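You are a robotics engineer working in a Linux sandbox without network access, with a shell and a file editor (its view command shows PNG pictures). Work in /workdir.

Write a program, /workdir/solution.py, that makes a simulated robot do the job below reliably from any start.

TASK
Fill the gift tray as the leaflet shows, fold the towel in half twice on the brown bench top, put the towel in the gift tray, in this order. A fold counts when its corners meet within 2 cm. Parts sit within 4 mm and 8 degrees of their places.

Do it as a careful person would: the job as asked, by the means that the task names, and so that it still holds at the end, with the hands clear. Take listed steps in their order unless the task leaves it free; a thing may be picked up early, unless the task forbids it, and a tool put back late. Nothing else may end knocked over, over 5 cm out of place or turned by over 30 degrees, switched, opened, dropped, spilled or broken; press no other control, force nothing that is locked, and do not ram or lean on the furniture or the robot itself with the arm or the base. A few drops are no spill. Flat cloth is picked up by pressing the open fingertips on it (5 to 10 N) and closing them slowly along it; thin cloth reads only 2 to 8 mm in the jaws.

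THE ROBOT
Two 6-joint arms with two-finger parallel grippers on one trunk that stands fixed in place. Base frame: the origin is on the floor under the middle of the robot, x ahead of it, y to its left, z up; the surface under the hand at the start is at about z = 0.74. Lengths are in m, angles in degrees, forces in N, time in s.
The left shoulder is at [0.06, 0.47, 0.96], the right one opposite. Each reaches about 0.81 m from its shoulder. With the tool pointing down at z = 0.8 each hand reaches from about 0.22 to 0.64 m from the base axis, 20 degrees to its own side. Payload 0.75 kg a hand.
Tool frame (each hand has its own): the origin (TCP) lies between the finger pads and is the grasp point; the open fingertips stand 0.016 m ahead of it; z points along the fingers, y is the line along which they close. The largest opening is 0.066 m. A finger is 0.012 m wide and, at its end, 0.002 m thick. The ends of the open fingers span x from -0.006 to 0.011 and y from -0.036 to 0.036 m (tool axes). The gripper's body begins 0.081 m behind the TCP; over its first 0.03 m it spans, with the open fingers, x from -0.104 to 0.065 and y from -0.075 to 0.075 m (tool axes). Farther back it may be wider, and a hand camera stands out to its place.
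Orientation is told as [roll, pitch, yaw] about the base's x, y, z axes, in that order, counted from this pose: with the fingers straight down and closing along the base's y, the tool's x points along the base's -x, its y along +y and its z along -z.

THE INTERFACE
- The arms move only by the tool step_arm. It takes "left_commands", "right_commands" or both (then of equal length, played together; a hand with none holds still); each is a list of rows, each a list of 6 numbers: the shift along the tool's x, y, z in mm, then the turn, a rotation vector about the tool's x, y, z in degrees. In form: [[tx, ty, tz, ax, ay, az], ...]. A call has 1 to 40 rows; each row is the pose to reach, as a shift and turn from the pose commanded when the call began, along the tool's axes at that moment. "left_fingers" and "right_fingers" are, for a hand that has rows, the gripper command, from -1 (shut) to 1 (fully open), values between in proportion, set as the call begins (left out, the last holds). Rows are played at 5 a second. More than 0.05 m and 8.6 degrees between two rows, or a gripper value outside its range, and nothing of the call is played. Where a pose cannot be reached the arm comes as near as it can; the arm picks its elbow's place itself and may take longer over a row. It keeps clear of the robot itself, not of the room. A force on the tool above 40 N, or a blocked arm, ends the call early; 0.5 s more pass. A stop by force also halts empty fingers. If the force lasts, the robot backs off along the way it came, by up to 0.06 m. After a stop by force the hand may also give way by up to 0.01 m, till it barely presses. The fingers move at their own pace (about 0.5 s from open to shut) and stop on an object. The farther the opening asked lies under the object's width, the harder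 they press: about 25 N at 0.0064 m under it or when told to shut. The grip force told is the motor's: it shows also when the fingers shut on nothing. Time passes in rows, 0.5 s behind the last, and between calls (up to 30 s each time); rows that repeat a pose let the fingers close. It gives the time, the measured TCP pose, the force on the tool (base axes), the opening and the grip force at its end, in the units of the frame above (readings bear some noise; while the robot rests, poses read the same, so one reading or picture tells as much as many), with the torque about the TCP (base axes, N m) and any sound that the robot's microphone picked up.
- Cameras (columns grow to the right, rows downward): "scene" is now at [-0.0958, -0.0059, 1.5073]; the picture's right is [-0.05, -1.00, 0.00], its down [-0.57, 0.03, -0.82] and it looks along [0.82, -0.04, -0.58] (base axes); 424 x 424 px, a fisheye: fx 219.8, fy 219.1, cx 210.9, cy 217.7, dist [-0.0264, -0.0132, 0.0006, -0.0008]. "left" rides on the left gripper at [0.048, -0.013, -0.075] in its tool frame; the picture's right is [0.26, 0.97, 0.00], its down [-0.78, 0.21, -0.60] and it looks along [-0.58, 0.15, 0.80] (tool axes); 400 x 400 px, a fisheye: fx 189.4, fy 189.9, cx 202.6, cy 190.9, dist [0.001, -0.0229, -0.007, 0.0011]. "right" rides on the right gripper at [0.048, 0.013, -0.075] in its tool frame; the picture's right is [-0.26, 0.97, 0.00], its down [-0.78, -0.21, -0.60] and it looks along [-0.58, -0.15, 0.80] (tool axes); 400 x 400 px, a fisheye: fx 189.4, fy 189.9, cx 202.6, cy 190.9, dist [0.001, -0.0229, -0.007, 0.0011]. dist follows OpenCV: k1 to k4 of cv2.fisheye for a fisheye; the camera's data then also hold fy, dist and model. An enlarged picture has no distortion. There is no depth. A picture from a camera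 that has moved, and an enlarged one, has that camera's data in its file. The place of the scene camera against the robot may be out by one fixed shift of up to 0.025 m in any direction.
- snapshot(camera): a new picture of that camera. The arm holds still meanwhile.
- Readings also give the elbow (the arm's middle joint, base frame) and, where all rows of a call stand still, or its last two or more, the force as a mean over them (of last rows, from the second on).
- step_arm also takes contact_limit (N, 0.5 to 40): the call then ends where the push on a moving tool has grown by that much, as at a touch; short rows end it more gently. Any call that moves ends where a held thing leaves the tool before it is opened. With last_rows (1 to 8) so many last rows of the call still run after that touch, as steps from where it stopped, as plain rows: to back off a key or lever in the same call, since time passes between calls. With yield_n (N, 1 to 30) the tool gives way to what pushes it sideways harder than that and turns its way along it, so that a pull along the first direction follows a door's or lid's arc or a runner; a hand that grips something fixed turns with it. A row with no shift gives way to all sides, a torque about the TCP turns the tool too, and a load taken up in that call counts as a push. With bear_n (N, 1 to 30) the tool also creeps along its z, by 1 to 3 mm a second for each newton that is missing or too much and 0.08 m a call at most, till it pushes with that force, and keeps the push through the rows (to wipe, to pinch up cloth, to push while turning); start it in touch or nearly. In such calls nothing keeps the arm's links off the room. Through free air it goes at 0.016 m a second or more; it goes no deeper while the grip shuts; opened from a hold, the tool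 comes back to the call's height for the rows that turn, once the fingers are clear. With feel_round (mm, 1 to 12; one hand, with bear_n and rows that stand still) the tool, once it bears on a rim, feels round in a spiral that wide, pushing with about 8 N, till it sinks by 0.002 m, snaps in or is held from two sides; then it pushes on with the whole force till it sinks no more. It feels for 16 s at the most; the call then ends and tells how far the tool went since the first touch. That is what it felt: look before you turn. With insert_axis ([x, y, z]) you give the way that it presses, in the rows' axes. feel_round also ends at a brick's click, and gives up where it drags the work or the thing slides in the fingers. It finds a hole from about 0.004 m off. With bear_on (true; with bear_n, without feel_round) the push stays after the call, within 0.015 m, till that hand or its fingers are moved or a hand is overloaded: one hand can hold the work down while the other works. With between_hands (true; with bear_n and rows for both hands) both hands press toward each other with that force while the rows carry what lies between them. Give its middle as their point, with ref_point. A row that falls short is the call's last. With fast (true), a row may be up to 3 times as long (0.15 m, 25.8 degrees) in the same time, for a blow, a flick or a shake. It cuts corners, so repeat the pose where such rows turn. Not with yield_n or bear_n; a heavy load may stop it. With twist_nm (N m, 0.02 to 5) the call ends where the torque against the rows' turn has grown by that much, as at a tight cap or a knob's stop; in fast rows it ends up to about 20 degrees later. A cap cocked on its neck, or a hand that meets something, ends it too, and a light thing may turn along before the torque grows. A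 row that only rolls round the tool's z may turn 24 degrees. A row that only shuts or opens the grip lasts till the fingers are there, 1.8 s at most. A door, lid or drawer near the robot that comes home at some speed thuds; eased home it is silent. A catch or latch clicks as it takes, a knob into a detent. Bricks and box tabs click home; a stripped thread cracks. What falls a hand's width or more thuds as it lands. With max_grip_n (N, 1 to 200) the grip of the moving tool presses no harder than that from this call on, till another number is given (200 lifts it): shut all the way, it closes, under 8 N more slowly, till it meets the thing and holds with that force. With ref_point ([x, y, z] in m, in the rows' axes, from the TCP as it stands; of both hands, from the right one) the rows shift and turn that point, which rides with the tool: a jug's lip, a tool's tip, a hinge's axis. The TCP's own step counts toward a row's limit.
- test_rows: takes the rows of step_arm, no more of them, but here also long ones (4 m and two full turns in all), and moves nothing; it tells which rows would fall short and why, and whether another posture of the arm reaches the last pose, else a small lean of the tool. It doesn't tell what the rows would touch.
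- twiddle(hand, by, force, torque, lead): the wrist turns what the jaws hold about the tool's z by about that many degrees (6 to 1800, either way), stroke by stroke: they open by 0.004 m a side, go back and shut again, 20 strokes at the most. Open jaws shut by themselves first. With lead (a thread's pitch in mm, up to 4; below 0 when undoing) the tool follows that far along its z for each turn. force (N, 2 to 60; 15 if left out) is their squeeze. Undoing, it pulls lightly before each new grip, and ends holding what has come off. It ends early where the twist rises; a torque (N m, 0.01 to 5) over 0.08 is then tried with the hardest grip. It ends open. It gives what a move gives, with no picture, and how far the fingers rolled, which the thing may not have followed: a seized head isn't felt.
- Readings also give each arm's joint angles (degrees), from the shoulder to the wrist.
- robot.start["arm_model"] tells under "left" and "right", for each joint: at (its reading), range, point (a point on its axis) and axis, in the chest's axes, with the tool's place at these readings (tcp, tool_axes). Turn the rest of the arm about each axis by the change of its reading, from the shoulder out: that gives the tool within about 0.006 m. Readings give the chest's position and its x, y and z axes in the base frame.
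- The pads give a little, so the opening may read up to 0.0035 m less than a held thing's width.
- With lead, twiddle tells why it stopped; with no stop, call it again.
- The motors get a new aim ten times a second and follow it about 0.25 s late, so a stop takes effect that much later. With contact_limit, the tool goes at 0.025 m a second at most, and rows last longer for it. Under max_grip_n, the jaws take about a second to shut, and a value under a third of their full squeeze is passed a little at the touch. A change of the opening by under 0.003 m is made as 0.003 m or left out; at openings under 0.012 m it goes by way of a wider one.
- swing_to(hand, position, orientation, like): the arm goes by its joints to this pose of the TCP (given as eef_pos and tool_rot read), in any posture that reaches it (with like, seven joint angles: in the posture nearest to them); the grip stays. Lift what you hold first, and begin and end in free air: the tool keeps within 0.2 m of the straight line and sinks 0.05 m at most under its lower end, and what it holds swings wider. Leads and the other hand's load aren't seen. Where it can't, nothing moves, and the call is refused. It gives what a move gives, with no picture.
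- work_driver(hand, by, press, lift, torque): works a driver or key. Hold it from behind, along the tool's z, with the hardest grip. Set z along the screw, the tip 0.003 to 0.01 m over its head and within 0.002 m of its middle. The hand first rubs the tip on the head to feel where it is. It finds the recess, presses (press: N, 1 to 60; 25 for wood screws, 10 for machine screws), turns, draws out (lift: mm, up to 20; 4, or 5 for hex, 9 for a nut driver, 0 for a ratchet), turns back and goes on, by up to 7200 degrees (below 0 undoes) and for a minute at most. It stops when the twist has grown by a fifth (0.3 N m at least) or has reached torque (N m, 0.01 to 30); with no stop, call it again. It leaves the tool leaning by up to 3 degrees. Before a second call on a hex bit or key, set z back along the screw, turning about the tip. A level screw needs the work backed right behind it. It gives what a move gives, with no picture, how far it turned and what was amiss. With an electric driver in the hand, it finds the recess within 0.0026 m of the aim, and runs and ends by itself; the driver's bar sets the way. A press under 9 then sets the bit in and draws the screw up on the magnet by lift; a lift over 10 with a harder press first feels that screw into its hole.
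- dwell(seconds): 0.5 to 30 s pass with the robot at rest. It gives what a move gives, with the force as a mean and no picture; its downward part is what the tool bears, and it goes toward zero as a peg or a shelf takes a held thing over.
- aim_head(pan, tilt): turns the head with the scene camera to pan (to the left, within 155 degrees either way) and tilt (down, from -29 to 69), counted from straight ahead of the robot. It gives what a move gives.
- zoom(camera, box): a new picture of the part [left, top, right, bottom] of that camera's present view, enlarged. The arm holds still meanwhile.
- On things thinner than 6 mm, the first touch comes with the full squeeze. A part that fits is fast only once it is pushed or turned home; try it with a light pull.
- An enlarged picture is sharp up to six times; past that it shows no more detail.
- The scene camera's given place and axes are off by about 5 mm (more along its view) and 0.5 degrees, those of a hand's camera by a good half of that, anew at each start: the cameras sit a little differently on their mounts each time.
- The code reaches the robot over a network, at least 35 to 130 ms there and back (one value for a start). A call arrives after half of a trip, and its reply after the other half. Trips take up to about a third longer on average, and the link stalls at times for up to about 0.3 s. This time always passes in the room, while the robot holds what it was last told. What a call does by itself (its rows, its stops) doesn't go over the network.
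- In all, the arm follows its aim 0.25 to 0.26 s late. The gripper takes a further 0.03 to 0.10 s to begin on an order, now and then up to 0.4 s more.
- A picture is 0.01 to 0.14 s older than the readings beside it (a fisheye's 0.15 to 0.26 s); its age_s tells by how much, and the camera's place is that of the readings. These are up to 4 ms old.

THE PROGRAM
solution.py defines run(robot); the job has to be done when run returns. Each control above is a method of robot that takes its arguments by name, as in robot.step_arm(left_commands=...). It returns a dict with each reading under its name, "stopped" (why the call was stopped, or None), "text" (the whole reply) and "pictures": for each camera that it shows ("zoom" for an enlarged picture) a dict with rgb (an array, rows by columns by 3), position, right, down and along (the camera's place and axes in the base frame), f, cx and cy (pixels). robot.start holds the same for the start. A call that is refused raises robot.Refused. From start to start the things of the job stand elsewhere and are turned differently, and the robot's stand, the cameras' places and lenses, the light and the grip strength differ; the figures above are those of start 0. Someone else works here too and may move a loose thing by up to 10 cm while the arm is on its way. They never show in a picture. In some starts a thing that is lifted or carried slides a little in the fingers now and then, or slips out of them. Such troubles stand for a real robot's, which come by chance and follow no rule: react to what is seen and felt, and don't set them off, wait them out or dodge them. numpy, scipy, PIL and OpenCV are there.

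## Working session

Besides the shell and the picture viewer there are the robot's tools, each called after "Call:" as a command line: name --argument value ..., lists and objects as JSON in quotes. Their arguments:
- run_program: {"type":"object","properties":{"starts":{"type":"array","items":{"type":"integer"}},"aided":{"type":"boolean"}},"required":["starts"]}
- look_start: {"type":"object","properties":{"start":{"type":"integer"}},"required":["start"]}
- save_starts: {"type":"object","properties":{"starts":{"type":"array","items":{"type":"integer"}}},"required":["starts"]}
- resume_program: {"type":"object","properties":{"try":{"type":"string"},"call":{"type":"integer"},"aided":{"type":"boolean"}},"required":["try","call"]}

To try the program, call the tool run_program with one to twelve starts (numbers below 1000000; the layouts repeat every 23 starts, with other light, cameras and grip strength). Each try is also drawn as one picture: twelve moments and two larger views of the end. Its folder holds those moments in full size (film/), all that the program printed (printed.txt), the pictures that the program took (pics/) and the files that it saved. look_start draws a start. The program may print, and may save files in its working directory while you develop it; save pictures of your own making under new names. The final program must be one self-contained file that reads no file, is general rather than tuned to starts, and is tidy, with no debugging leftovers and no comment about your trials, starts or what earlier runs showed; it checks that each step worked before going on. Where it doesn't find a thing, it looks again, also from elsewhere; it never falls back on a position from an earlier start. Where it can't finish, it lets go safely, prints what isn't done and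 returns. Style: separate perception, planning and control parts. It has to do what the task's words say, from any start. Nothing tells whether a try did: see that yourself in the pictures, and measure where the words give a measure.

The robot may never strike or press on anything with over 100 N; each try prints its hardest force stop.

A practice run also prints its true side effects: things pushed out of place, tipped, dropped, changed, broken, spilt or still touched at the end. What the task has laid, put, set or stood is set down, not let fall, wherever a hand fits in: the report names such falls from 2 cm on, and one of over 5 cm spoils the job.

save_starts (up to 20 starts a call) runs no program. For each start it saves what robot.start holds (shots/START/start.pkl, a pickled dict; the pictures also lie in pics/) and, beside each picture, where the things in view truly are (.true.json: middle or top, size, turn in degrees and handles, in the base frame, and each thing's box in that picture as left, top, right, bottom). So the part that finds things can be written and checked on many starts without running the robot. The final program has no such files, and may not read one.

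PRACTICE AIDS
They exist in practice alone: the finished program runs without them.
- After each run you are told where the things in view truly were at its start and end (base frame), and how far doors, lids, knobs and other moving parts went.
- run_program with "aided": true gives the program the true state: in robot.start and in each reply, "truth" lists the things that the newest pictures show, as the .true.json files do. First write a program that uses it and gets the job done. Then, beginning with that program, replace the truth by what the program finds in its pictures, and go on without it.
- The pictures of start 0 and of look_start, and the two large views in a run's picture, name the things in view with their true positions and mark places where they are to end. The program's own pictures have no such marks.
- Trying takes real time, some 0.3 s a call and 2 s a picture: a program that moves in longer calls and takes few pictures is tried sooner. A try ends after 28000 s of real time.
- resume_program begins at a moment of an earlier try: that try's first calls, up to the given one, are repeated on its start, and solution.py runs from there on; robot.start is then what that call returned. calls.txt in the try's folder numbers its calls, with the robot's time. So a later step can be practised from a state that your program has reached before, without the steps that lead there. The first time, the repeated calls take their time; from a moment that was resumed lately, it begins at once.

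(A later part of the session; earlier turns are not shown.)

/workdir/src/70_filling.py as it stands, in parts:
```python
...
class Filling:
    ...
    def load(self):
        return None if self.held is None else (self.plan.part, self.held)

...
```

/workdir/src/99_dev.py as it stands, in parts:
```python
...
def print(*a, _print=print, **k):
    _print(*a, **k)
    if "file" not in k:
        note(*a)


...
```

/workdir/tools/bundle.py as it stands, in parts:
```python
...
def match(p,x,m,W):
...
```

Call:
run_program --starts '[0,2,3,4,5,7,8,12,17,18,19,21]' --aided true

```text
start 0: the program ran to its end; ended at 789 s after 401 calls; force stops 0; side effects: none; picture: runs/082_start0/film.png
truly, at the start (base frame, m): gift tray middle [0.55, -0.398, 0.76], turned 172.0 degrees; hair mask jar middle [0.303, -0.225, 0.765], turned 142.0 degrees; shampoo bar box middle [0.496, 0.064, 0.775], turned -3.0 degrees; hair oil bottle middle [0.472, -0.166, 0.785], turned 153.0 degrees; hair tie box middle [0.487, -0.057, 0.78], turned -56.0 degrees; hair mist bottle middle [0.552, -0.065, 0.789], turned -114.0 degrees; conditioner bottle middle [0.604, 0.025, 0.799], turned -84.0 degrees; towel middle [0.405, 0.247, 0.758], its own corners [[0.282, 0.316, 0.754], [0.403, 0.266, 0.743], [0.572, 0.179, 0.743], [0.341, 0.088, 0.743]], 37% lying open; brown bench top top [0.605, 0.02, 0.74], turned -90.0 degrees; gift tray top [0.517, -0.393, 0.744], turned 172.0 degrees
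truly, at the end (base frame, m): gift tray middle [0.549, -0.398, 0.76], turned 173.0 degrees; hair mask jar middle [0.652, -0.288, 0.769], turned -45.0 degrees; shampoo bar box middle [0.644, -0.344, 0.779], turned 174.0 degrees; hair oil bottle middle [0.639, -0.391, 0.789], turned 115.0 degrees; hair tie box middle [0.633, -0.439, 0.784], turned -8.0 degrees; hair mist bottle middle [0.628, -0.483, 0.793], turned -151.0 degrees; conditioner bottle middle [0.621, -0.535, 0.803], turned -121.0 degrees; towel middle [0.508, -0.414, 0.756], its own corners [[0.563, -0.516, 0.767], [0.564, -0.522, 0.747], [0.576, -0.523, 0.747], [0.572, -0.529, 0.757]], 27% lying open; brown bench top top [0.605, 0.02, 0.74], turned -90.0 degrees; gift tray top [0.516, -0.394, 0.744], turned 173.0 degrees; sun fluid box middle [0.535, -0.82, 0.789], turned -75.0 degrees; wide lock lid middle [0.45, -0.895, 0.757], turned -99.0 degrees

start 2: the program ran to its end; ended at 724 s after 358 calls; force stops 0; side effects: none; picture: runs/082_start2/film.png
truly, at the start (base frame, m): gift tray middle [0.449, -0.286, 0.76], turned 91.0 degrees; hair mask jar middle [0.4, -0.053, 0.765], turned 105.0 degrees; shampoo bar box middle [0.33, -0.08, 0.775], turned -94.0 degrees; hair oil bottle middle [0.508, -0.047, 0.785], turned -54.0 degrees; hair tie box middle [0.509, 0.024, 0.78], turned 73.0 degrees; hair mist bottle middle [0.579, -0.033, 0.789], turned -60.0 degrees; conditioner bottle middle [0.283, 0.023, 0.799], turned -172.0 degrees; towel middle [0.404, 0.303, 0.757], its own corners [[0.321, 0.422, 0.743], [0.415, 0.323, 0.743], [0.549, 0.191, 0.743], [0.3, 0.17, 0.743]], 36% lying open; brown bench top top [0.605, 0.02, 0.74], turned -90.0 degrees; gift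 tray top [0.449, -0.253, 0.744], turned 91.0 degrees
truly, at the end (base frame, m): gift tray middle [0.449, -0.286, 0.76], turned 91.0 degrees; hair mask jar middle [0.573, -0.373, 0.769], turned 74.0 degrees; shampoo bar box middle [0.516, -0.374, 0.779], turned -89.0 degrees; hair oil bottle middle [0.468, -0.374, 0.789], turned -99.0 degrees; hair tie box middle [0.421, -0.375, 0.784], turned 91.0 degrees; hair mist bottle middle [0.375, -0.374, 0.793], turned -133.0 degrees; conditioner bottle middle [0.324, -0.376, 0.803], turned 144.0 degrees; towel middle [0.473, -0.262, 0.756], its own corners [[0.571, -0.2, 0.767], [0.584, -0.198, 0.747], [0.588, -0.178, 0.75], [0.587, -0.201, 0.758]], 28% lying open; brown bench top top [0.605, 0.02, 0.74], turned -90.0 degrees; gift tray top [0.449, -0.253, 0.744], turned 91.0 degrees; sun fluid box middle [0.535, -0.82, 0.789], turned -75.0 degrees; wide lock lid middle [0.45, -0.895, 0.757], turned -99.0 degrees
Setback: the hair mask jar is not where it was.

start 3: the program ran to its end; ended at 774 s after 380 calls; force stops 0; side effects: none; picture: runs/082_start3/film.png
truly, at the start (base frame, m): gift tray middle [0.514, -0.3, 0.76], turned 5.0 degrees; hair mask jar middle [0.325, -0.06, 0.765], turned 24.0 degrees; shampoo bar box middle [0.459, 0.03, 0.775], turned 87.0 degrees; hair oil bottle middle [0.49, -0.068, 0.785], turned 140.0 degrees; hair tie box middle [0.415, -0.057, 0.78], turned -67.0 degrees; hair mist bottle middle [0.596, -0.05, 0.789], turned -71.0 degrees; conditioner bottle middle [0.604, 0.024, 0.799], turned 5.0 degrees; towel middle [0.453, 0.331, 0.757], its own corners [[0.343, 0.429, 0.743], [0.461, 0.357, 0.743], [0.618, 0.245, 0.743], [0.375, 0.184, 0.743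]], 37% lying open; brown bench top top [0.655, 0.07, 0.74], turned -90.0 degrees; gift tray top [0.547, -0.298, 0.744], turned 5.0 degrees
truly, at the end (base frame, m): gift tray middle [0.513, -0.3, 0.76], turned 5.0 degrees; hair mask jar middle [0.435, -0.43, 0.769], turned 29.0 degrees; shampoo bar box middle [0.43, -0.373, 0.779], turned -176.0 degrees; hair oil bottle middle [0.427, -0.326, 0.789], turned 179.0 degrees; hair tie box middle [0.423, -0.278, 0.784], turned -175.0 degrees; hair mist bottle middle [0.42, -0.233, 0.793], turned -22.0 degrees; conditioner bottle middle [0.416, -0.181, 0.803], turned -64.0 degrees; towel middle [0.54, -0.315, 0.756], its own corners [[0.612, -0.412, 0.77], [0.618, -0.427, 0.747], [0.625, -0.415, 0.756], [0.625, -0.409, 0.764]], 27% lying open; brown bench top top [0.655, 0.07, 0.74], turned -90.0 degrees; gift tray top [0.545, -0.298, 0.744], turned 5.0 degrees; wide lock lid middle [0.5, -0.845, 0.757], turned -99.0 degrees; sun fluid box middle [0.585, -0.77, 0.789], turned -75.0 degrees

start 4: the program ran to its end; ended at 705 s after 368 calls; force stops 0; side effects: none; picture: runs/082_start4/film.png
truly, at the start (base frame, m): gift tray middle [0.478, -0.363, 0.76], turned -142.0 degrees; hair mask jar middle [0.312, -0.037, 0.765], turned 173.0 degrees; shampoo bar box middle [0.582, -0.044, 0.775], turned -75.0 degrees; hair oil bottle middle [0.498, 0.0, 0.785], turned -76.0 degrees; hair tie box middle [0.437, 0.035, 0.78], turned 178.0 degrees; hair mist bottle middle [0.56, -0.122, 0.789], turned -100.0 degrees; conditioner bottle middle [0.487, -0.079, 0.799], turned -165.0 degrees; towel middle [0.41, 0.303, 0.757], its own corners [[0.314, 0.411, 0.743], [0.417, 0.326, 0.743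], [0.562, 0.206, 0.743], [0.317, 0.168, 0.743]], 37% lying open; brown bench top top [0.605, 0.02, 0.74], turned -90.0 degrees; gift tray top [0.452, -0.384, 0.744], turned -142.0 degrees
truly, at the end (base frame, m): gift tray middle [0.477, -0.363, 0.76], turned -142.0 degrees; hair mask jar middle [0.471, -0.212, 0.769], turned 121.0 degrees; shampoo bar box middle [0.505, -0.256, 0.779], turned -142.0 degrees; hair oil bottle middle [0.535, -0.294, 0.789], turned -173.0 degrees; hair tie box middle [0.564, -0.331, 0.784], turned -141.0 degrees; hair mist bottle middle [0.592, -0.368, 0.793], turned 177.0 degrees; conditioner bottle middle [0.625, -0.408, 0.803], turned 53.0 degrees; towel middle [0.5, 0.088, 0.752], its own corners [[0.477, -0.019, 0.761], [0.49, -0.044, 0.743], [0.499, -0.046, 0.745], [0.52, -0.053, 0.747]], 30% lying open; brown bench top top [0.605, 0.02, 0.74], turned -90.0 degrees; gift tray top [0.451, -0.383, 0.744], turned -142.0 degrees; sun fluid box middle [0.535, -0.82, 0.789], turned -75.0 degrees; wide lock lid middle [0.45, -0.895, 0.757], turned -99.0 degrees
Traceback (most recent call last): | line 2986, in run | line 2837, in run | line 2789, in run | line 2324, in persist | line 2818, in work | <run_path>.Defeat: odd shape

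start 5: the program ran to its end; ended at 782 s after 400 calls; force stops 0; side effects: none; picture: runs/082_start5/film.png
truly, at the start (base frame, m): gift tray middle [0.513, -0.36, 0.76], turned -97.0 degrees; hair mask jar middle [0.302, -0.076, 0.765], turned 32.0 degrees; shampoo bar box middle [0.615, -0.071, 0.775], turned 171.0 degrees; hair oil bottle middle [0.308, 0.063, 0.785], turned -99.0 degrees; hair tie box middle [0.566, -0.183, 0.78], turned 177.0 degrees; hair mist bottle middle [0.558, -0.02, 0.789], turned -61.0 degrees; conditioner bottle middle [0.439, -0.046, 0.799], turned -15.0 degrees; towel middle [0.461, 0.293, 0.759], its own corners [[0.336, 0.363, 0.743], [0.461, 0.31, 0.743], [0.623, 0.232, 0.743], [0.39, 0.14, 0.743]], 35% lying open; brown bench top top [0.605, 0.02, 0.74], turned -90.0 degrees; gift tray top [0.509, -0.392, 0.744], turned -97.0 degrees
truly, at the end (base frame, m): gift tray middle [0.513, -0.36, 0.76], turned -97.0 degrees; hair mask jar middle [0.402, -0.257, 0.769], turned 25.0 degrees; shampoo bar box middle [0.458, -0.264, 0.779], turned 83.0 degrees; hair oil bottle middle [0.507, -0.27, 0.789], turned -166.0 degrees; hair tie box middle [0.554, -0.276, 0.784], turned -97.0 degrees; hair mist bottle middle [0.597, -0.281, 0.793], turned -68.0 degrees; conditioner bottle middle [0.65, -0.288, 0.803], turned -52.0 degrees; towel middle [0.533, -0.4, 0.756], its own corners [[0.638, -0.347, 0.771], [0.649, -0.344, 0.747], [0.649, -0.334, 0.753], [0.642, -0.334, 0.759]], 27% lying open; brown bench top top [0.605, 0.02, 0.74], turned -90.0 degrees; gift tray top [0.509, -0.392, 0.744], turned -97.0 degrees; sun fluid box middle [0.535, -0.82, 0.789], turned -75.0 degrees; wide lock lid middle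 [0.45, -0.895, 0.757], turned -99.0 degrees

start 7: the program ran to its end; ended at 710 s after 350 calls; force stops 0; side effects: none; picture: runs/082_start7/film.png
truly, at the start (base frame, m): gift tray middle [0.491, -0.361, 0.76], turned 92.0 degrees; hair mask jar middle [0.285, -0.173, 0.765], turned 172.0 degrees; shampoo bar box middle [0.525, -0.011, 0.775], turned -5.0 degrees; hair oil bottle middle [0.431, 0.008, 0.785], turned -104.0 degrees; hair tie box middle [0.51, -0.147, 0.78], turned -41.0 degrees; hair mist bottle middle [0.614, -0.089, 0.789], turned -109.0 degrees; conditioner bottle middle [0.623, -0.163, 0.799], turned 27.0 degrees; towel middle [0.433, 0.261, 0.757], its own corners [[0.295, 0.322, 0.743], [0.431, 0.282, 0.743], [0.604, 0.21, 0.743], [0.375, 0.106, 0.743]], 36% lying open; brown bench top top [0.605, 0.02, 0.74], turned -90.0 degrees; gift tray top [0.49, -0.328, 0.744], turned 92.0 degrees
truly, at the end (base frame, m): gift tray middle [0.488, -0.361, 0.76], turned 91.0 degrees; hair mask jar middle [0.613, -0.446, 0.769], turned 158.0 degrees; shampoo bar box middle [0.556, -0.448, 0.779], turned 91.0 degrees; hair oil bottle middle [0.509, -0.448, 0.789], turned -148.0 degrees; hair tie box middle [0.461, -0.45, 0.784], turned -89.0 degrees; hair mist bottle middle [0.417, -0.45, 0.793], turned 178.0 degrees; conditioner bottle middle [0.364, -0.452, 0.803], turned -60.0 degrees; towel middle [0.517, -0.33, 0.756], its own corners [[0.606, -0.261, 0.767], [0.629, -0.27, 0.747], [0.626, -0.249, 0.748], [0.622, -0.244, 0.754]], 28% lying open; brown bench top top [0.605, 0.02, 0.74], turned -90.0 degrees; gift tray top [0.487, -0.328, 0.744], turned 91.0 degrees; sun fluid box middle [0.535, -0.82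, 0.789], turned -75.0 degrees; wide lock lid middle [0.45, -0.895, 0.757], turned -99.0 degrees

start 8: the program ran to its end; ended at 949 s after 428 calls; force stops 1, the hardest at 40 N; side effects: none; picture: runs/082_start8/film.png
truly, at the start (base frame, m): gift tray middle [0.475, -0.491, 0.76], turned -64.0 degrees; hair mask jar middle [0.444, -0.115, 0.765], turned -96.0 degrees; shampoo bar box middle [0.404, -0.274, 0.775], turned 165.0 degrees; hair oil bottle middle [0.275, -0.068, 0.785], turned 37.0 degrees; hair tie box middle [0.333, -0.139, 0.78], turned 71.0 degrees; hair mist bottle middle [0.523, -0.187, 0.789], turned -119.0 degrees; conditioner bottle middle [0.594, -0.158, 0.799], turned -87.0 degrees; towel middle [0.477, 0.162, 0.757], its own corners [[0.38, 0.271, 0.743], [0.486, 0.183, 0.743], [0.594, 0.053, 0.743], [0.385, 0.018, 0.743]], 37% lying open; brown bench top top [0.605, -0.08, 0.74], turned -90.0 degrees; gift tray top [0.489, -0.52, 0.744], turned -64.0 degrees
truly, at the end (base frame, m): gift tray middle [0.474, -0.491, 0.76], turned -65.0 degrees; hair mask jar middle [0.325, -0.463, 0.769], turned -161.0 degrees; shampoo bar box middle [0.376, -0.439, 0.779], turned 115.0 degrees; hair oil bottle middle [0.42, -0.419, 0.789], turned 1.0 degrees; hair tie box middle [0.462, -0.398, 0.784], turned -65.0 degrees; hair mist bottle middle [0.503, -0.379, 0.793], turned -139.0 degrees; conditioner bottle middle [0.551, -0.356, 0.803], turned -107.0 degrees; towel middle [0.448, 0.058, 0.746], its own corners [[0.27, 0.06, 0.743], [0.457, -0.114, 0.743], [0.461, -0.116, 0.75], [0.286, 0.062, 0.749]], 52% lying open; brown bench top top [0.605, -0.08, 0.74], turned -90.0 degrees; gift tray top [0.488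, -0.52, 0.744], turned -65.0 degrees
Setback: the arm stopped in row 2 (right hand): the force on the tool passed its limit at 40 N (the readings are from after the stop); the commanded pose is now the measured one.
Traceback (most recent call last): | line 2986, in run | line 2837, in run | line 2789, in run | line 2324, in persist | line 2821, in work | <run_path>.Defeat: the towel does not come to lie as it should

start 12: the program ran to its end; ended at 815 s after 418 calls; force stops 0; side effects: none; picture: runs/082_start12/film.png
truly, at the start (base frame, m): gift tray middle [0.428, -0.246, 0.76], turned -90.0 degrees; hair mask jar middle [0.351, -0.063, 0.765], turned -108.0 degrees; shampoo bar box middle [0.395, 0.144, 0.775], turned -47.0 degrees; hair oil bottle middle [0.491, 0.089, 0.785], turned -55.0 degrees; hair tie box middle [0.318, 0.083, 0.78], turned -28.0 degrees; hair mist bottle middle [0.451, -0.005, 0.789], turned -66.0 degrees; conditioner bottle middle [0.552, 0.052, 0.799], turned -78.0 degrees; towel middle [0.336, 0.352, 0.758], its own corners [[0.257, 0.47, 0.743], [0.342, 0.371, 0.743], [0.459, 0.218, 0.743], [0.216, 0.231, 0.743]], 37% lying open; brown bench top top [0.555, 0.12, 0.74], turned -90.0 degrees; gift tray top [0.428, -0.279, 0.744], turned -90.0 degrees
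truly, at the end (base frame, m): gift tray middle [0.428, -0.245, 0.76], turned -90.0 degrees; hair mask jar middle [0.306, -0.156, 0.769], turned -108.0 degrees; shampoo bar box middle [0.362, -0.158, 0.779], turned -90.0 degrees; hair oil bottle middle [0.41, -0.156, 0.789], turned -101.0 degrees; hair tie box middle [0.458, -0.157, 0.784], turned -90.0 degrees; hair mist bottle middle [0.503, -0.156, 0.793], turned -96.0 degrees; conditioner bottle middle [0.555, -0.156, 0.803], turned -122.0 degrees; towel middle [0.448, -0.28, 0.756], its own corners [[0.546, -0.214, 0.767], [0.551, -0.214, 0.747], [0.554, -0.2, 0.747], [0.554, -0.199, 0.761]], 28% lying open; brown bench top top [0.555, 0.12, 0.74], turned -90.0 degrees; gift tray top [0.428, -0.278, 0.744], turned -90.0 degrees; sun fluid box middle [0.485, -0.72, 0.789], turned -75.0 degrees; wide lock lid middle [0.4, -0.795, 0.757], turned -99.0 degrees; tall security case middle [0.505, -0.81, 0.783], turned -78.0 degrees
Setback: the right hand does not reach the towel.

start 17: the program ran to its end; ended at 748 s after 393 calls; force stops 0; side effects: none; picture: runs/082_start17/film.png
truly, at the start (base frame, m): gift tray middle [0.537, -0.426, 0.76], turned 8.0 degrees; hair mask jar middle [0.331, -0.157, 0.765], turned 19.0 degrees; shampoo bar box middle [0.65, -0.114, 0.775], turned -159.0 degrees; hair oil bottle middle [0.49, -0.214, 0.785], turned 179.0 degrees; hair tie box middle [0.567, -0.045, 0.78], turned 169.0 degrees; hair mist bottle middle [0.571, -0.162, 0.789], turned -83.0 degrees; conditioner bottle middle [0.399, -0.006, 0.799], turned 101.0 degrees; towel middle [0.416, 0.235, 0.758], its own corners [[0.294, 0.315, 0.743], [0.417, 0.257, 0.743], [0.559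, 0.156, 0.743], [0.341, 0.086, 0.743]], 36% lying open; brown bench top top [0.605, -0.03, 0.74], turned -90.0 degrees; gift tray top [0.57, -0.421, 0.744], turned 8.0 degrees
truly, at the end (base frame, m): gift tray middle [0.537, -0.426, 0.76], turned 8.0 degrees; hair mask jar middle [0.467, -0.558, 0.769], turned -64.0 degrees; shampoo bar box middle [0.459, -0.503, 0.779], turned -172.0 degrees; hair oil bottle middle [0.452, -0.455, 0.789], turned 83.0 degrees; hair tie box middle [0.446, -0.408, 0.784], turned 7.0 degrees; hair mist bottle middle [0.439, -0.364, 0.793], turned 150.0 degrees; conditioner bottle middle [0.432, -0.312, 0.803], turned 120.0 degrees; towel middle [0.566, -0.439, 0.757], its own corners [[0.651, -0.521, 0.77], [0.652, -0.531, 0.747], [0.662, -0.527, 0.748], [0.659, -0.527, 0.76]], 27% lying open; brown bench top top [0.605, -0.03, 0.74], turned -90.0 degrees; gift tray top [0.57, -0.421, 0.744], turned 8.0 degrees; sun fluid box middle [0.535, -0.87, 0.789], turned -75.0 degrees

start 18: the program ran to its end; ended at 380 s after 228 calls; force stops 0; side effects: gift rinse is still touched; picture: runs/082_start18/film.png
truly, at the start (base frame, m): gift tray middle [0.448, -0.332, 0.76], turned -85.0 degrees; hair mask jar middle [0.327, -0.105, 0.765], turned -113.0 degrees; shampoo bar box middle [0.289, 0.036, 0.775], turned 145.0 degrees; hair oil bottle middle [0.444, 0.035, 0.785], turned -71.0 degrees; hair tie box middle [0.556, -0.084, 0.78], turned -37.0 degrees; hair mist bottle middle [0.548, -0.144, 0.789], turned -118.0 degrees; conditioner bottle middle [0.441, -0.051, 0.799], turned -67.0 degrees; towel middle [0.363, 0.272, 0.758], its own corners [[0.255, 0.351, 0.766], [0.36, 0.293, 0.743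], [0.505, 0.228, 0.743], [0.316, 0.116, 0.743]], 33% lying open; brown bench top top [0.605, 0.02, 0.74], turned -90.0 degrees; gift tray top [0.451, -0.365, 0.744], turned -85.0 degrees; gift set leaflet middle [0.773, -0.285, 0.873], turned -78.0 degrees
truly, at the end (base frame, m): gift tray middle [0.449, -0.332, 0.76], turned -85.0 degrees; hair mask jar middle [0.319, -0.256, 0.769], turned -108.0 degrees; shampoo bar box middle [0.374, -0.252, 0.779], turned 95.0 degrees; hair oil bottle middle [0.423, -0.245, 0.789], turned -123.0 degrees; hair tie box middle [0.47, -0.242, 0.784], turned -85.0 degrees; hair mist bottle middle [0.515, -0.237, 0.793], turned -128.0 degrees; conditioner bottle middle [0.264, -0.619, 0.989], turned -128.0 degrees; towel middle [0.363, 0.272, 0.758], its own corners [[0.255, 0.351, 0.766], [0.36, 0.293, 0.743], [0.505, 0.228, 0.743], [0.316, 0.116, 0.743]], 33% lying open; brown bench top top [0.605, 0.02, 0.74], turned -90.0 degrees; gift tray top [0.452, -0.365, 0.744], turned -85.0 degrees; sun fluid box middle [0.535, -0.82, 0.789], turned -75.0 degrees; wide lock lid middle [0.45, -0.895, 0.757], turned -99.0 degrees
Setback: the arm stopped in row 6 (right hand): the held thing left the tool; the commanded pose is now the measured one.
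Setback: the arm stopped in row 5 (right hand): the held thing left the tool; the commanded pose is now the measured one.
Traceback (most recent call last): | line 2986, in run | line 2836, in run | line 2454, in run | line 2323, in persist | line 2480, in recover | <run_path>.Defeat: the conditioner bottle is not to be found

start 19: the program ran to its end; ended at 774 s after 387 calls; force stops 0; side effects: none; picture: runs/082_start19/film.png
truly, at the start (base frame, m): gift tray middle [0.466, -0.284, 0.76], turned -93.0 degrees; hair mask jar middle [0.323, -0.001, 0.765], turned 148.0 degrees; shampoo bar box middle [0.468, -0.093, 0.775], turned -84.0 degrees; hair oil bottle middle [0.63, 0.061, 0.785], turned -84.0 degrees; hair tie box middle [0.425, 0.056, 0.78], turned -134.0 degrees; hair mist bottle middle [0.565, 0.025, 0.789], turned -89.0 degrees; conditioner bottle middle [0.511, 0.001, 0.799], turned 85.0 degrees; towel middle [0.506, 0.348, 0.759], its own corners [[0.417, 0.432, 0.775], [0.508, 0.365, 0.743], [0.669, 0.255, 0.743], [0.422, 0.202, 0.743]], 35% lying open; brown bench top top [0.655, 0.07, 0.74], turned -90.0 degrees; gift tray top [0.464, -0.317, 0.744], turned -93.0 degrees
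truly, at the end (base frame, m): gift tray middle [0.465, -0.285, 0.76], turned -93.0 degrees; hair mask jar middle [0.348, -0.191, 0.769], turned 130.0 degrees; shampoo bar box middle [0.404, -0.193, 0.779], turned -93.0 degrees; hair oil bottle middle [0.453, -0.195, 0.789], turned -162.0 degrees; hair tie box middle [0.5, -0.199, 0.784], turned -93.0 degrees; hair mist bottle middle [0.545, -0.2, 0.793], turned -57.0 degrees; conditioner bottle middle [0.597, -0.203, 0.803], turned 53.0 degrees; towel middle [0.478, -0.343, 0.76], its own corners [[0.49, -0.414, 0.774], [0.615, -0.297, 0.747], [0.608, -0.265, 0.747], [0.595, -0.261, 0.757]], 35% lying open; brown bench top top [0.655, 0.07, 0.74], turned -90.0 degrees; gift tray top [0.463, -0.318, 0.744], turned -93.0 degrees; wide lock lid middle [0.5, -0.845, 0.757], turned -99.0 degrees; sun fluid box middle [0.585, -0.77, 0.789], turned -75.0 degrees
Setback: the hair mist bottle is not in the hand as it was.

start 21: the program ran to its end; ended at 996 s after 503 calls; force stops 0; side effects: none; picture: runs/082_start21/film.png
truly, at the start (base frame, m): gift tray middle [0.441, -0.224, 0.76], turned 79.0 degrees; hair mask jar middle [0.492, 0.061, 0.765], turned -29.0 degrees; shampoo bar box middle [0.611, 0.081, 0.775], turned 19.0 degrees; hair oil bottle middle [0.348, -0.002, 0.785], turned 137.0 degrees; hair tie box middle [0.298, 0.061, 0.78], turned 58.0 degrees; hair mist bottle middle [0.596, 0.015, 0.789], turned -58.0 degrees; conditioner bottle middle [0.455, -0.026, 0.799], turned -86.0 degrees; towel middle [0.413, 0.395, 0.757], its own corners [[0.353, 0.523, 0.743], [0.425, 0.412, 0.743], [0.507, 0.255, 0.743], [0.285, 0.289, 0.743]], 36% lying open; brown bench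 top top [0.605, 0.12, 0.74], turned -90.0 degrees; gift tray top [0.447, -0.192, 0.744], turned 79.0 degrees; gift set leaflet middle [0.796, -0.097, 0.873], turned -98.0 degrees
truly, at the end (base frame, m): gift tray middle [0.435, -0.236, 0.76], turned 81.0 degrees; hair mask jar middle [0.542, -0.341, 0.769], turned 22.0 degrees; shampoo bar box middle [0.486, -0.332, 0.779], turned 81.0 degrees; hair oil bottle middle [0.439, -0.325, 0.789], turned 82.0 degrees; hair tie box middle [0.393, -0.317, 0.784], turned 81.0 degrees; hair mist bottle middle [0.347, -0.311, 0.793], turned -17.0 degrees; conditioner bottle middle [0.296, -0.303, 0.803], turned -108.0 degrees; towel middle [0.462, -0.217, 0.757], its own corners [[0.566, -0.159, 0.766], [0.578, -0.176, 0.747], [0.573, -0.154, 0.748], [0.578, -0.164, 0.765]], 26% lying open; brown bench top top [0.605, 0.12, 0.74], turned -90.0 degrees; gift tray top [0.44, -0.203, 0.744], turned 81.0 degrees; sun fluid box middle [0.535, -0.72, 0.789], turned -75.0 degrees; wide lock lid middle [0.45, -0.795, 0.757], turned -99.0 degrees; tall security case middle [0.555, -0.81, 0.783], turned -78.0 degrees
Setback: something is in the way to the shampoo bar box.
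Setback: the shampoo bar box meets the rim of its pocket.
```

```bash
cd /workdir && cat > tools/t.py <<'EOF'
# t.py NNN -> table of the corners at each stage
import sys,glob,re
for r in sorted(glob.glob(f'/workdir/runs/{sys.argv[1]}_*'),key=lambda r:int(r.split('start')[1])):
    out={}
    for l in open(r+'/notes.txt'):
        m=re.match(r'\[(\d+) \d+s\] STAT (\w+) (-?\d+) c2 (\[.*?\]) c1 (\[.*?\]) c3 (\[.*?\]) c4 (\[.*?\]) tips .* (\[[0-9., ]*\]) gaps (\[.*\])',l)
        if m:
            c=[eval(m.group(k)) for k in (5,6,7)]; g=eval(m.group(9)); t=m.group(2)
            if t=='square':
                s=f"14({c[2][0]-c[0][0]},{c[2][1]-c[0][1]}) c3({c[1][0]},{c[1][1]}) w{c[0][1]}"
                if 'sq' not in out: out['sq']=s
                out['sq2']=s
            elif t in('packet','end','odd'): out[t]=' '.join(f"({a},{b})" for a,b,_ in c)+f" max{max(g)}"
            elif t in('scooped','carried'): out[t[:2]]=round(eval(m.group(8))[1]*1e4)
    print(r.split('start')[1].rjust(3),' | '.join(f"{k} {v}" for k,v in out.items()))
EOF
python3 tools/t.py 082
```

```text
  0 sq 14(6,-13) c3(6,-7) w254 | sq2 14(5,-15) c3(5,-6) w256 | packet (9,3) (6,-8) (0,-5) max13 | sc 113 | ca 101 | end (6,2) (1,-12) (-6,-9) max16
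  2 sq 14(5,-23) c3(4,-12) w256 | sq2 14(2,-22) c3(3,-14) w257 | packet (16,7) (4,-14) (0,6) max24 | sc 86 | ca 79 | end (13,2) (-4,-20) (-3,3) max28
  3 sq 14(13,-8) c3(11,-4) w256 | sq2 14(12,-9) c3(12,-3) w257 | packet (13,8) (12,-3) (17,-4) max18 | sc 103 | ca 95 | end (15,5) (11,-8) (17,-8) max19
  4 sq 14(1,-14) c3(3,-8) w255 | sq2 14(0,-16) c3(3,-8) w258 | odd (14,24) (3,-9) (8,-30) max55
  5 sq 14(7,-7) c3(1,-2) w256 | sq2 14(6,-8) c3(1,-3) w256 | packet (10,9) (-1,-4) (2,-2) max17 | sc 90 | ca 84 | end (11,4) (1,-10) (8,-9) max17
  7 sq 14(2,-17) c3(2,-11) w253 | sq2 14(2,-17) c3(2,-13) w256 | packet (15,-3) (4,-11) (-2,-1) max17 | sc 90 | ca 90 | end (23,-10) (3,-21) (6,-26) max27
  8 sq 14(13,-11) c3(0,-3) w256 | sq2 14(12,-10) c3(1,-4) w255
 12 sq 14(-3,-13) c3(4,-5) w256 | sq2 14(-3,-14) c3(3,-6) w256 | packet (13,9) (3,-7) (1,-4) max19 | sc 90 | ca 85 | end (5,0) (-3,-14) (-3,-15) max17
 17 sq 14(15,-14) c3(1,-7) w256 | sq2 14(11,-15) c3(0,-7) w258 | packet (11,3) (1,-8) (5,-1) max15 | sc 103 | ca 97 | end (10,0) (3,-10) (3,-7) max13
 18 
 19 sq 14(-3,-17) c3(6,-11) w257 | sq2 14(-3,-18) c3(5,-11) w257 | packet (47,164) (5,-10) (1,-4) max179 | sc 86 | ca 72 | end (119,123) (9,-32) (22,-35) max190
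 21 sq 14(-4,-21) c3(6,-12) w254 | sq2 14(-6,-22) c3(4,-11) w256 | packet (16,-4) (4,-11) (2,1) max16 | sc 96 | ca 86 | end (14,-15) (8,-21) (2,-12) max23
```

```bash
cd /workdir && grep -v "sink\|truth-est" runs/082_start18/notes.txt | tail -22 | cut -c1-200; python3 - <<'EOF'
import pickle
L=pickle.load(open('/workdir/runs/082_start18/log.pkl','rb'))
for i in range(len(L)-22,len(L)):
    n,kw,r=L[i]
    print(i,n,len(kw.get('right_commands',[])),kw.get('right_fingers'),r.get('right_width'),r.get('right_grasp_force'),r.get('right_eef_pos'),(r.get('stopped') or '')[:60])
EOF
```

```text
[192 327s] held hair mist bottle [(51, 76), (51, 76), (51, 76), (51, 76)] [-0.   0.1  0.   0.   0.  -0.   0. ]
[192 327s] tray 243 252 [ 0.7  1.1  0.6 -3.  -1.4  0. ]
[196 332s] held hair mist bottle [(57, 76), (57, 76), (57, 76), (57, 76)] [-0.1  0.1  0.   0.1 -0.1 -0.   0.1]
[196 332s] tray 191 193 [-0.1 -0.1  0.5 -3.1 -1.8  0.2]
[199 337s]    true in seat hair mist bottle [-0.8  0.2 31. ]  tilt 1
[200 339s]   feel 0.019 [-0.3  0.3 19.7  3.8 -4.4  0.1] 2.5 4.6
[201 340s]   feel 0.013 [-0.4  0.4 14.4  1.6  2.2 -1.7] 2.0 4.6
[202 342s]   feel 0.004 [ 0.8  0.6  7.1  3.4  0.8 -2.2] 3.4 4.6
[203 344s]   feel -0.002 [ 0.7  0.5  1.   2.5  2.3 -2.7] 4.4 4.6
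[204 345s]   feel -0.006 [ 1.2  0.7 -0.4  2.9  0.6 -2.9] 7.0 4.6
[205 346s]   feel -0.01 [ 2.6  0.9 -0.4  7.1 -7.3 -3. ] 13.5 4.6
[205 346s]    true in seat hair mist bottle [-0.8  0.2  0. ]  tilt 1
[209 351s] seated hair mist bottle 54 79 [  0.5  -2.3  -0.  -38.4 -12.6   1.1]
[209 351s]    true in seat hair mist bottle [-0.9 -0.8  0. ]  tilt 0
[210 351s] PLAN conditioner bottle right True 0.1391 10.0
[213 357s] follow conditioner bottle 143 153 [-2.2  0.8 -2.3 -0.2 -4.1 -0. ]
[218 367s] width 0.0384 0.0399
[219 369s] Setback: the arm stopped in row 5 (right hand): the held thing left the tool; the commanded pose is now the measured one.
[222 379s] find tray (311, 314, array([ 4.9, -0. ,  0.6, -1.4,  4.1, -0.3]))
[228 379s] seated conditioner bottle 17 91 [-0.3  0.4 -1.1 -7.9 -3.9  0. ]
[228 379s] Traceback (most recent call last): | line 2986, in run | line 2836, in run | line 2454, in run | line 2323, in persist | line 2480, in recover | <run_path>.Defeat: the conditioner bottle is
[228 379s] real 704.4893 cpu 13.1498
207 step_arm 9 None 0.0315 0.1 [0.5218, -0.2298, 0.8822] 
208 dwell 0 None 0.0315 0.1 [0.5218, -0.2298, 0.8825] 
209 snapshot 0 None None None None 
210 snapshot 0 None None None None 
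211 step_arm 17 0.8181818181818181 0.0605 0.0 [0.4469, -0.0406, 0.9063] 
212 dwell 0 None 0.0605 0.1 [0.4468, -0.0406, 0.906] 
213 snapshot 0 None None None None 
214 step_arm 7 None 0.0605 0.1 [0.4428, -0.0409, 0.8795] 
215 step_arm 7 None 0.0605 0.0 [0.4431, -0.039, 0.8412] 
216 step_arm 7 None 0.0605 0.0 [0.4429, -0.0412, 0.8279] 
217 step_arm 7 None 0.0605 0.1 [0.4415, -0.0411, 0.8206] 
218 step_arm 5 -1.0 0.0384 28.1 [0.442, -0.041, 0.8207] 
219 step_arm 9 None 0.0256 27.9 [0.4431, -0.0398, 0.8834] stopped in row 5 (right hand): the held thing left the tool;
220 step_arm 8 None 0.0256 28.1 [0.4441, -0.0398, 0.9392] 
221 step_arm 37 None 0.0256 28.1 [0.2769, -0.6257, 1.0579] 
222 zoom 0 None None None None 
223 zoom 0 None None None None 
224 snapshot 0 None None None None 
225 zoom 0 None None None None 
226 zoom 0 None None None None 
227 zoom 0 None None None None 
228 zoom 0 None None None None 
```

```bash
cd /workdir && grep -n "Setback" -B14 -A6 runs/082_start8/notes.txt | grep -v "towel \[" | cut -c1-190 | sed 's/array//g'; grep "cost\|SHAPE" runs/082_start8/notes.txt | sed 's/array//g' | cut -c1-200
```

```text
247-[267 475s]   sink 0.01 [-0.2 -0.7 -1.5 -0.9  0.   0.7]
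248-[268 476s]   sink 0.0 [ 1.2  1.8  0.6  7.  -3.2 -0.5]
249-[269 483s]   at [(19, 0.0122, [446, 162, 6]), (18, 0.0116, [492, -50, 7])]
250-[270 486s]   at [(23, 0.0122, [443, 162, 67]), (18, 0.0115, [495, -52, 70])]
252-[273 494s] SHAPE 1 0.0644 (([ 274.3,   56.5,  473.6, -126.2,  631.1,   56.5,  442.9,  234.4]), ([270.4, 241.1, 259. , 245. ]), 48)
253-[274 494s] STAT square 48 c2 [469, -115, 3] c1 [0, 258, 3] c3 [1, -4, 9] c4 [13, 246, 9] tips [] [0.0122, 0.0115] gaps [17, 4, 258, 251, 262, 247]
254-[274 494s] cost 0.5119 0.1724 [ -15.    -0.1    0.     0.     0.  -176.6]
256-[278 506s] corner stack right [274.3  56.5] [274.7  50. ]
257-[279 508s]   sink 0.046 [-0.2  0.5 -1.1 -2.1  2.9 -1.2]
258-[280 510s]   sink 0.028 [ 0.1 -0.5 -1.5 -3.9  0.4 -1.3]
259-[281 512s]   sink 0.01 [ 0.  -2.2 -2.9 -6.   1.2  0. ]
260-[282 514s]   pressed right 0.5733 [-0.4 -4.2 -4. ] tilt 21.9346 reach 20.5949
261:[283 515s] Setback: the arm stopped in row 2 (right hand): the force on the tool passed its limit at 40 N (the readings are from after the stop); the commanded pose is now the measured o
262-[284 520s]   at [(20, 0.0122, [275, 619, 28])]
264-[291 539s] SHAPE 1 0.0645 (([ 266.3,   57.4,  462. , -124.6,  627.1,   55.3,  441.7,  232.5]), ([267.3, 244.1, 256.5, 247.9]), 46)
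265-[292 539s] STAT square 46 c2 [457, -114, 3] c1 [-4, 255, 3] c3 [1, -4, 10] c4 [9, 245, 9] tips [] [0.0402, 0.0514] gaps [16, 4, 255, 249, 259, 245]
266-[292 539s] cost 1.4264 0.1724 [ -21.2   -0.3    0.     0.     0.  -206. ]
267-[294 548s]   sink 0.025 [ 1.2 -0.3 -1.1 -0.9 -4.4  1.8]
[217 353s] SHAPE 0 0.0492 (([376.2, 261.9, 374.3,  11.8, 622.3,  47.7, 627.9, 307. ]), ([250.2, 250.5, 259.4, 255.7]), 9)
[246 424s] site [326.2  40. ] 12.0 cost 0.0354 0.0269
[259 448s] SHAPE 1 0.0641 (([294.8, 158.1, 365.6, -95.3, 599.7, -25.6, 533.8, 222.7]), ([263.1, 244.2, 256.9, 247.6]), 16)
[260 448s] cost inf 0.1724 [ -22.     9.6   -0.     0.     0.  -736. ]
[273 494s] SHAPE 1 0.0644 (([ 274.3,   56.5,  473.6, -126.2,  631.1,   56.5,  442.9,  234.4]), ([270.4, 241.1, 259. , 245. ]), 48)
[274 494s] cost 0.5119 0.1724 [ -15.    -0.1    0.     0.     0.  -176.6]
[291 539s] SHAPE 1 0.0645 (([ 266.3,   57.4,  462. , -124.6,  627.1,   55.3,  441.7,  232.5]), ([267.3, 244.1, 256.5, 247.9]), 46)
[292 539s] cost 1.4264 0.1724 [ -21.2   -0.3    0.     0.     0.  -206. ]
[305 581s] SHAPE 1 0.0645 (([ 266.6,   57.1,  462.2, -124.6,  627. ,   55.7,  439.9,  232.8]), ([267. , 244.2, 257.6, 246.8]), 46)
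[306 581s] cost 1.3792 0.1724 [ -21.5   -0.2   -0.     0.     0.  -200.9]
[319 623s] SHAPE 1 0.0644 (([ 266.5,   57.2,  462.2, -124.6,  626.9,   55.6,  440.9,  232.5]), ([267.1, 244.1, 256.7, 247.2]), 46)
[320 623s] cost 1.3916 0.1724 [ -21.3   -0.2   -0.     0.     0.  -203.1]
[333 665s] SHAPE 1 0.0645 (([ 266.7,   57. ,  462.3, -124.6,  627. ,   56. ,  439.3,  233. ]), ([266.9, 244.4, 258. , 246.5]), 47)
[334 665s] cost 1.3692 0.1724 [ -21.6   -0.1    0.     0.     0.  -199.2]
[347 706s] SHAPE 1 0.0644 (([ 266.4,   57.3,  462.3, -124.6,  626.9,   55.8,  440.8,  232.7]), ([267.3, 244.3, 256.7, 247.4]), 46)
[348 706s] cost 1.4011 0.1724 [ -21.3   -0.1    0.     0.     0.  -202.8]
[361 748s] SHAPE 1 0.0645 (([ 266.6,   57.1,  462.3, -124.5,  627. ,   55.9,  440.1,  232.9]), ([267. , 244.3, 257.4, 247. ]), 46)
[362 748s] cost 1.3798 0.1724 [ -21.4   -0.1    0.     0.     0.  -200.8]
[375 790s] SHAPE 1 0.0645 (([ 266.5,   57.1,  462.3, -124.6,  627. ,   55.9,  440. ,  232.9]), ([267.1, 244.3, 257.5, 247. ]), 46)
[376 790s] cost 1.384 0.1724 [ -21.5   -0.1    0.     0.     0.  -200.9]
[389 832s] SHAPE 1 0.0644 (([ 266.6,   57.1,  462.3, -124.6,  627.2,   56. ,  439.5,  232.4]), ([267. , 244.5, 257.6, 246.2]), 47)
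[390 832s] cost 1.3766 0.1724 [ -21.5   -0.2    0.     0.     0.  -200.7]
[403 874s] SHAPE 1 0.0643 (([ 266.7,   57.3,  462.6, -124.3,  627.3,   56.4,  439.9,  231.9]), ([267.1, 244.5, 256.8, 245.9]), 46)
[404 874s] cost 1.3706 0.1724 [ -21.3   -0.1    0.     0.     0.  -201.6]
[417 916s] SHAPE 1 0.0643 (([ 266.8,   57.2,  462.7, -124.3,  627.2,   56.7,  439.3,  232.2]), ([267. , 244.6, 257.2, 245.8]), 47)
[418 916s] cost 1.3597 0.1724 [ -21.4    0.    -0.     0.     0.  -199.6]
```

```bash
cd /workdir && python3 - <<'EOF'
import pickle,glob,re
for r in sorted(glob.glob('/workdir/runs/082_*'),key=lambda r:int(r.split('start')[1])):
    L=pickle.load(open(r+'/log.pkl','rb'))
    P=[(int(m.group(1)),m.group(2),m.group(3).split()) for l in open(r+'/notes.txt') if (m:=re.match(r'\[(\d+) \d+s\]   pressed (\w+) \S+ \[(.*?)\]',l))]
    print(r.split('start')[1],' '.join(f"{h[0]}{z[2]}({L[i][2][h+'_force'][2]:.0f})" for i,h,z in P),'| turn',[ (round(L[i][2]['left_force'][2]),round(L[i][2]['right_force'][2])) for i in range(len(L)) if L[i][0]=='step_arm' and 'left_commands' in L[i][1] and 'right_commands' in L[i][1] and abs(L[i][2]['left_width']-0.012)<0.001 and L[i][2]['left_eef_pos'][2]<0.79][:3])
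L=pickle.load(open('/workdir/runs/082_start8/log.pkl','rb'))
for i in range(279,285):
    n,kw,r=L[i]
    print(i,[[round(x,1) for x in row] for row in kw.get('right_commands',[])[:3]],{k:v for k,v in kw.items() if 'commands' not in k},r.get('right_width'),r.get('right_force'),r.get('right_eef_pos'))
print(L[283][2]['text'][:300])
EOF
grep -h "^\[[0-9]* [0-9]*s\] cost" runs/082_start{0,2,3,4,5,7,12,17,19,21}/notes.txt | cut -c1-100
```

```text
0 l-1.(11) r-0.9(10) r-0.5(14) l1.(12) r-0.6(16) | turn [(-5, 5)]
2 l-1.(8) r1.5(12) r3.3(10) l-0.5(11) r1.7(12) | turn [(-6, 7)]
3 l-2.1(12) r-0.4(12) r-0.5(14) l-0.3(12) r-0.4(15) | turn [(-6, 6)]
4 l-1.8(11) r-0.3(11) r0.2(11) l-0.3(11) | turn [(-6, 6)]
5 l-0.2(12) r-0.(13) r0.5(15) l1.(9) r0.4(13) | turn [(0, 5)]
7 l-3.(14) r-0.9(12) r-0.4(14) l-2.7(14) r-0.7(15) | turn [(-5, 4)]
8 l-2.7(14) r-2.4(14) r-4.(16) | turn [(0, 5), (-7, -3), (-5, -6)]
12 l-3.8(14) l-3.3(14) r1.7(10) r0.6(14) l-1.7(13) r-0.7(14) | turn [(-6, 7)]
17 l-0.9(13) r-1.8(12) r-3.(15) l0.6(12) r-1.3(14) | turn [(-5, 6)]
18  | turn []
19 l-3.5(12) r-1.1(14) r-4.1(14) l-2.3(13) r-2.9(14) | turn [(-6, 6)]
21 l-3.2(14) r-0.7(9) r-1.(13) l-1.(10) r0.(12) | turn [(-5, 7)]
279 [[6.1, 1.6, 5.0, -0.3, 0.4, 0.2], [9.0, 2.2, 7.9, -0.3, 0.5, 0.1], [13.4, 3.2, 12.3, -0.3, 0.5, 0.1]] {} 0.0618 [0.0, -0.3, 4.7] [0.2844, 0.0536, 0.8088]
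280 [[1.8, 1.0, 3.3, -0.1, 0.2, 0.1], [2.9, 1.4, 5.8, -0.1, 0.2, 0.0], [4.5, 2.1, 9.6, -0.1, 0.1, -0.0]] {} 0.0618 [0.4, 2.3, 4.8] [0.2845, 0.0528, 0.7904]
281 [[1.5, 0.7, 2.7, -0.1, 0.1, 0.0], [2.4, 1.2, 5.3, -0.1, 0.1, -0.0], [3.8, 1.8, 9.1, -0.1, 0.0, -0.0]] {} 0.0618 [-1.2, -3.1, 4.5] [0.2843, 0.0512, 0.771]
282 [[0.0, 0.0, 0.0, 0.0, 0.0, 0.0], [0.0, 0.0, 0.0, 0.0, 0.0, 0.0], [0.0, 0.0, 0.0, 0.0, 0.0, 0.0]] {'bear_n': 6.5, 'insert_axis': [0.3505895190571996, 0.11137684365610526, 0.9298828893061992], 'right_fingers': 0.8787878787878787} 0.0622 [-5.5, -12.7, 16.0] [0.2846, 0.0512, 0.7599]
283 [[-4.8, -8.4, -3.1, 0.5, -0.8, 0.0], [-4.5, -13.2, -2.6, 0.6, -0.8, -0.0], [-4.5, -13.2, -2.6, 0.6, -0.8, -0.0]] {'bear_n': 6.5, 'insert_axis': [0.3506054124985, 0.11331598224767543, 0.9296425834125721], 'right_fingers': 0.30303030303030276} 0.0512 [-1.2, -2.4, -0.9] [0.2835, 0.0522, 0.7596]
284 [] {} 0.0514 [-0.3, -0.3, 0.5] [0.2834, 0.0522, 0.7601]
time_s: 514.7
left_eef_pos: [0.2772, 0.6121, 1.064]
left_tool_rot: [-0.6, -0.1, 0.4]
left_force: [2.8, 1.4, 1.4]
left_torque: [-0.11, 0.23, 0.0]
left_width: 0.0122
left_grasp_force: 0.0
left_joint angles: [-33.6, -18.6, 0.0, 108.5, 0.5, 90.4, -33.2]
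left_elbow: [0.027, 0.4482, 1.2629]
right_eef_pos:
[318 588s] cost inf 0.1751 [ -26.8  -16.4   -0.     0.     0.  -901.9]
[332 636s] cost 0.1747 0.1751 [ -1.8   2.2   0.    0.    0.  -33. ]
[274 508s] cost inf 0.2111 [ -34.   -82.9    0.     0.     0.  -698.9]
[289 557s] cost 0.9747 0.2111 [ -2.6  -0.3   0.    0.    0.  -11.8]
[295 566s] cost 4.5364 0.3567 [ -13.1  -59.6    0.     0.     0.  -983.5]
[310 616s] cost 0.3411 0.3567 [  2.7  -3.3   0.    0.    0.  -72.3]
[312 565s] cost inf 0.2146 [ -16.1  -53.7    0.     0.     0.  -765.6]
[328 616s] cost 0.4884 0.2146 [ -2.5  -0.3  -0.    0.    0.  -31.2]
[317 571s] cost inf 0.1643 [ -10.6   -8.2    0.     0.     0.  -929.8]
[331 618s] cost 0.2631 0.1643 [  2.    1.2   0.    0.    0.  -41.8]
[266 503s] cost inf 0.1452 [ -34.3  -14.8    0.     0.     0.  -891.3]
[280 552s] cost 0.1469 0.1452 [ -5.6   1.9   0.    0.    0.  -58.8]
[330 595s] cost inf 0.4213 [ -12.6  -60.8   -0.     0.     0.  -757. ]
[346 649s] cost 0.4854 0.4213 [  1.1   0.4   0.    0.    0.  -27.8]
[310 553s] cost inf 0.1583 [ -34.1  -39.4    0.     0.     0.  -791.2]
[324 600s] cost 0.1518 0.1583 [ -7.1   0.8  -0.    0.    0.  -72.2]
[300 550s] cost inf 0.3587 [ -19.8  -86.8   -0.     0.     0.  -645.6]
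[316 604s] cost 0.5736 0.3587 [ -2.8  -7.5   0.    0.    0.  -57.1]
[418 780s] cost inf 0.4658 [   0.3  -69.8    0.     0.     0.  -702.4]
[433 829s] cost 0.5313 0.4658 [-1.9  1.6 -0.   0.   0.  -8.4]
```

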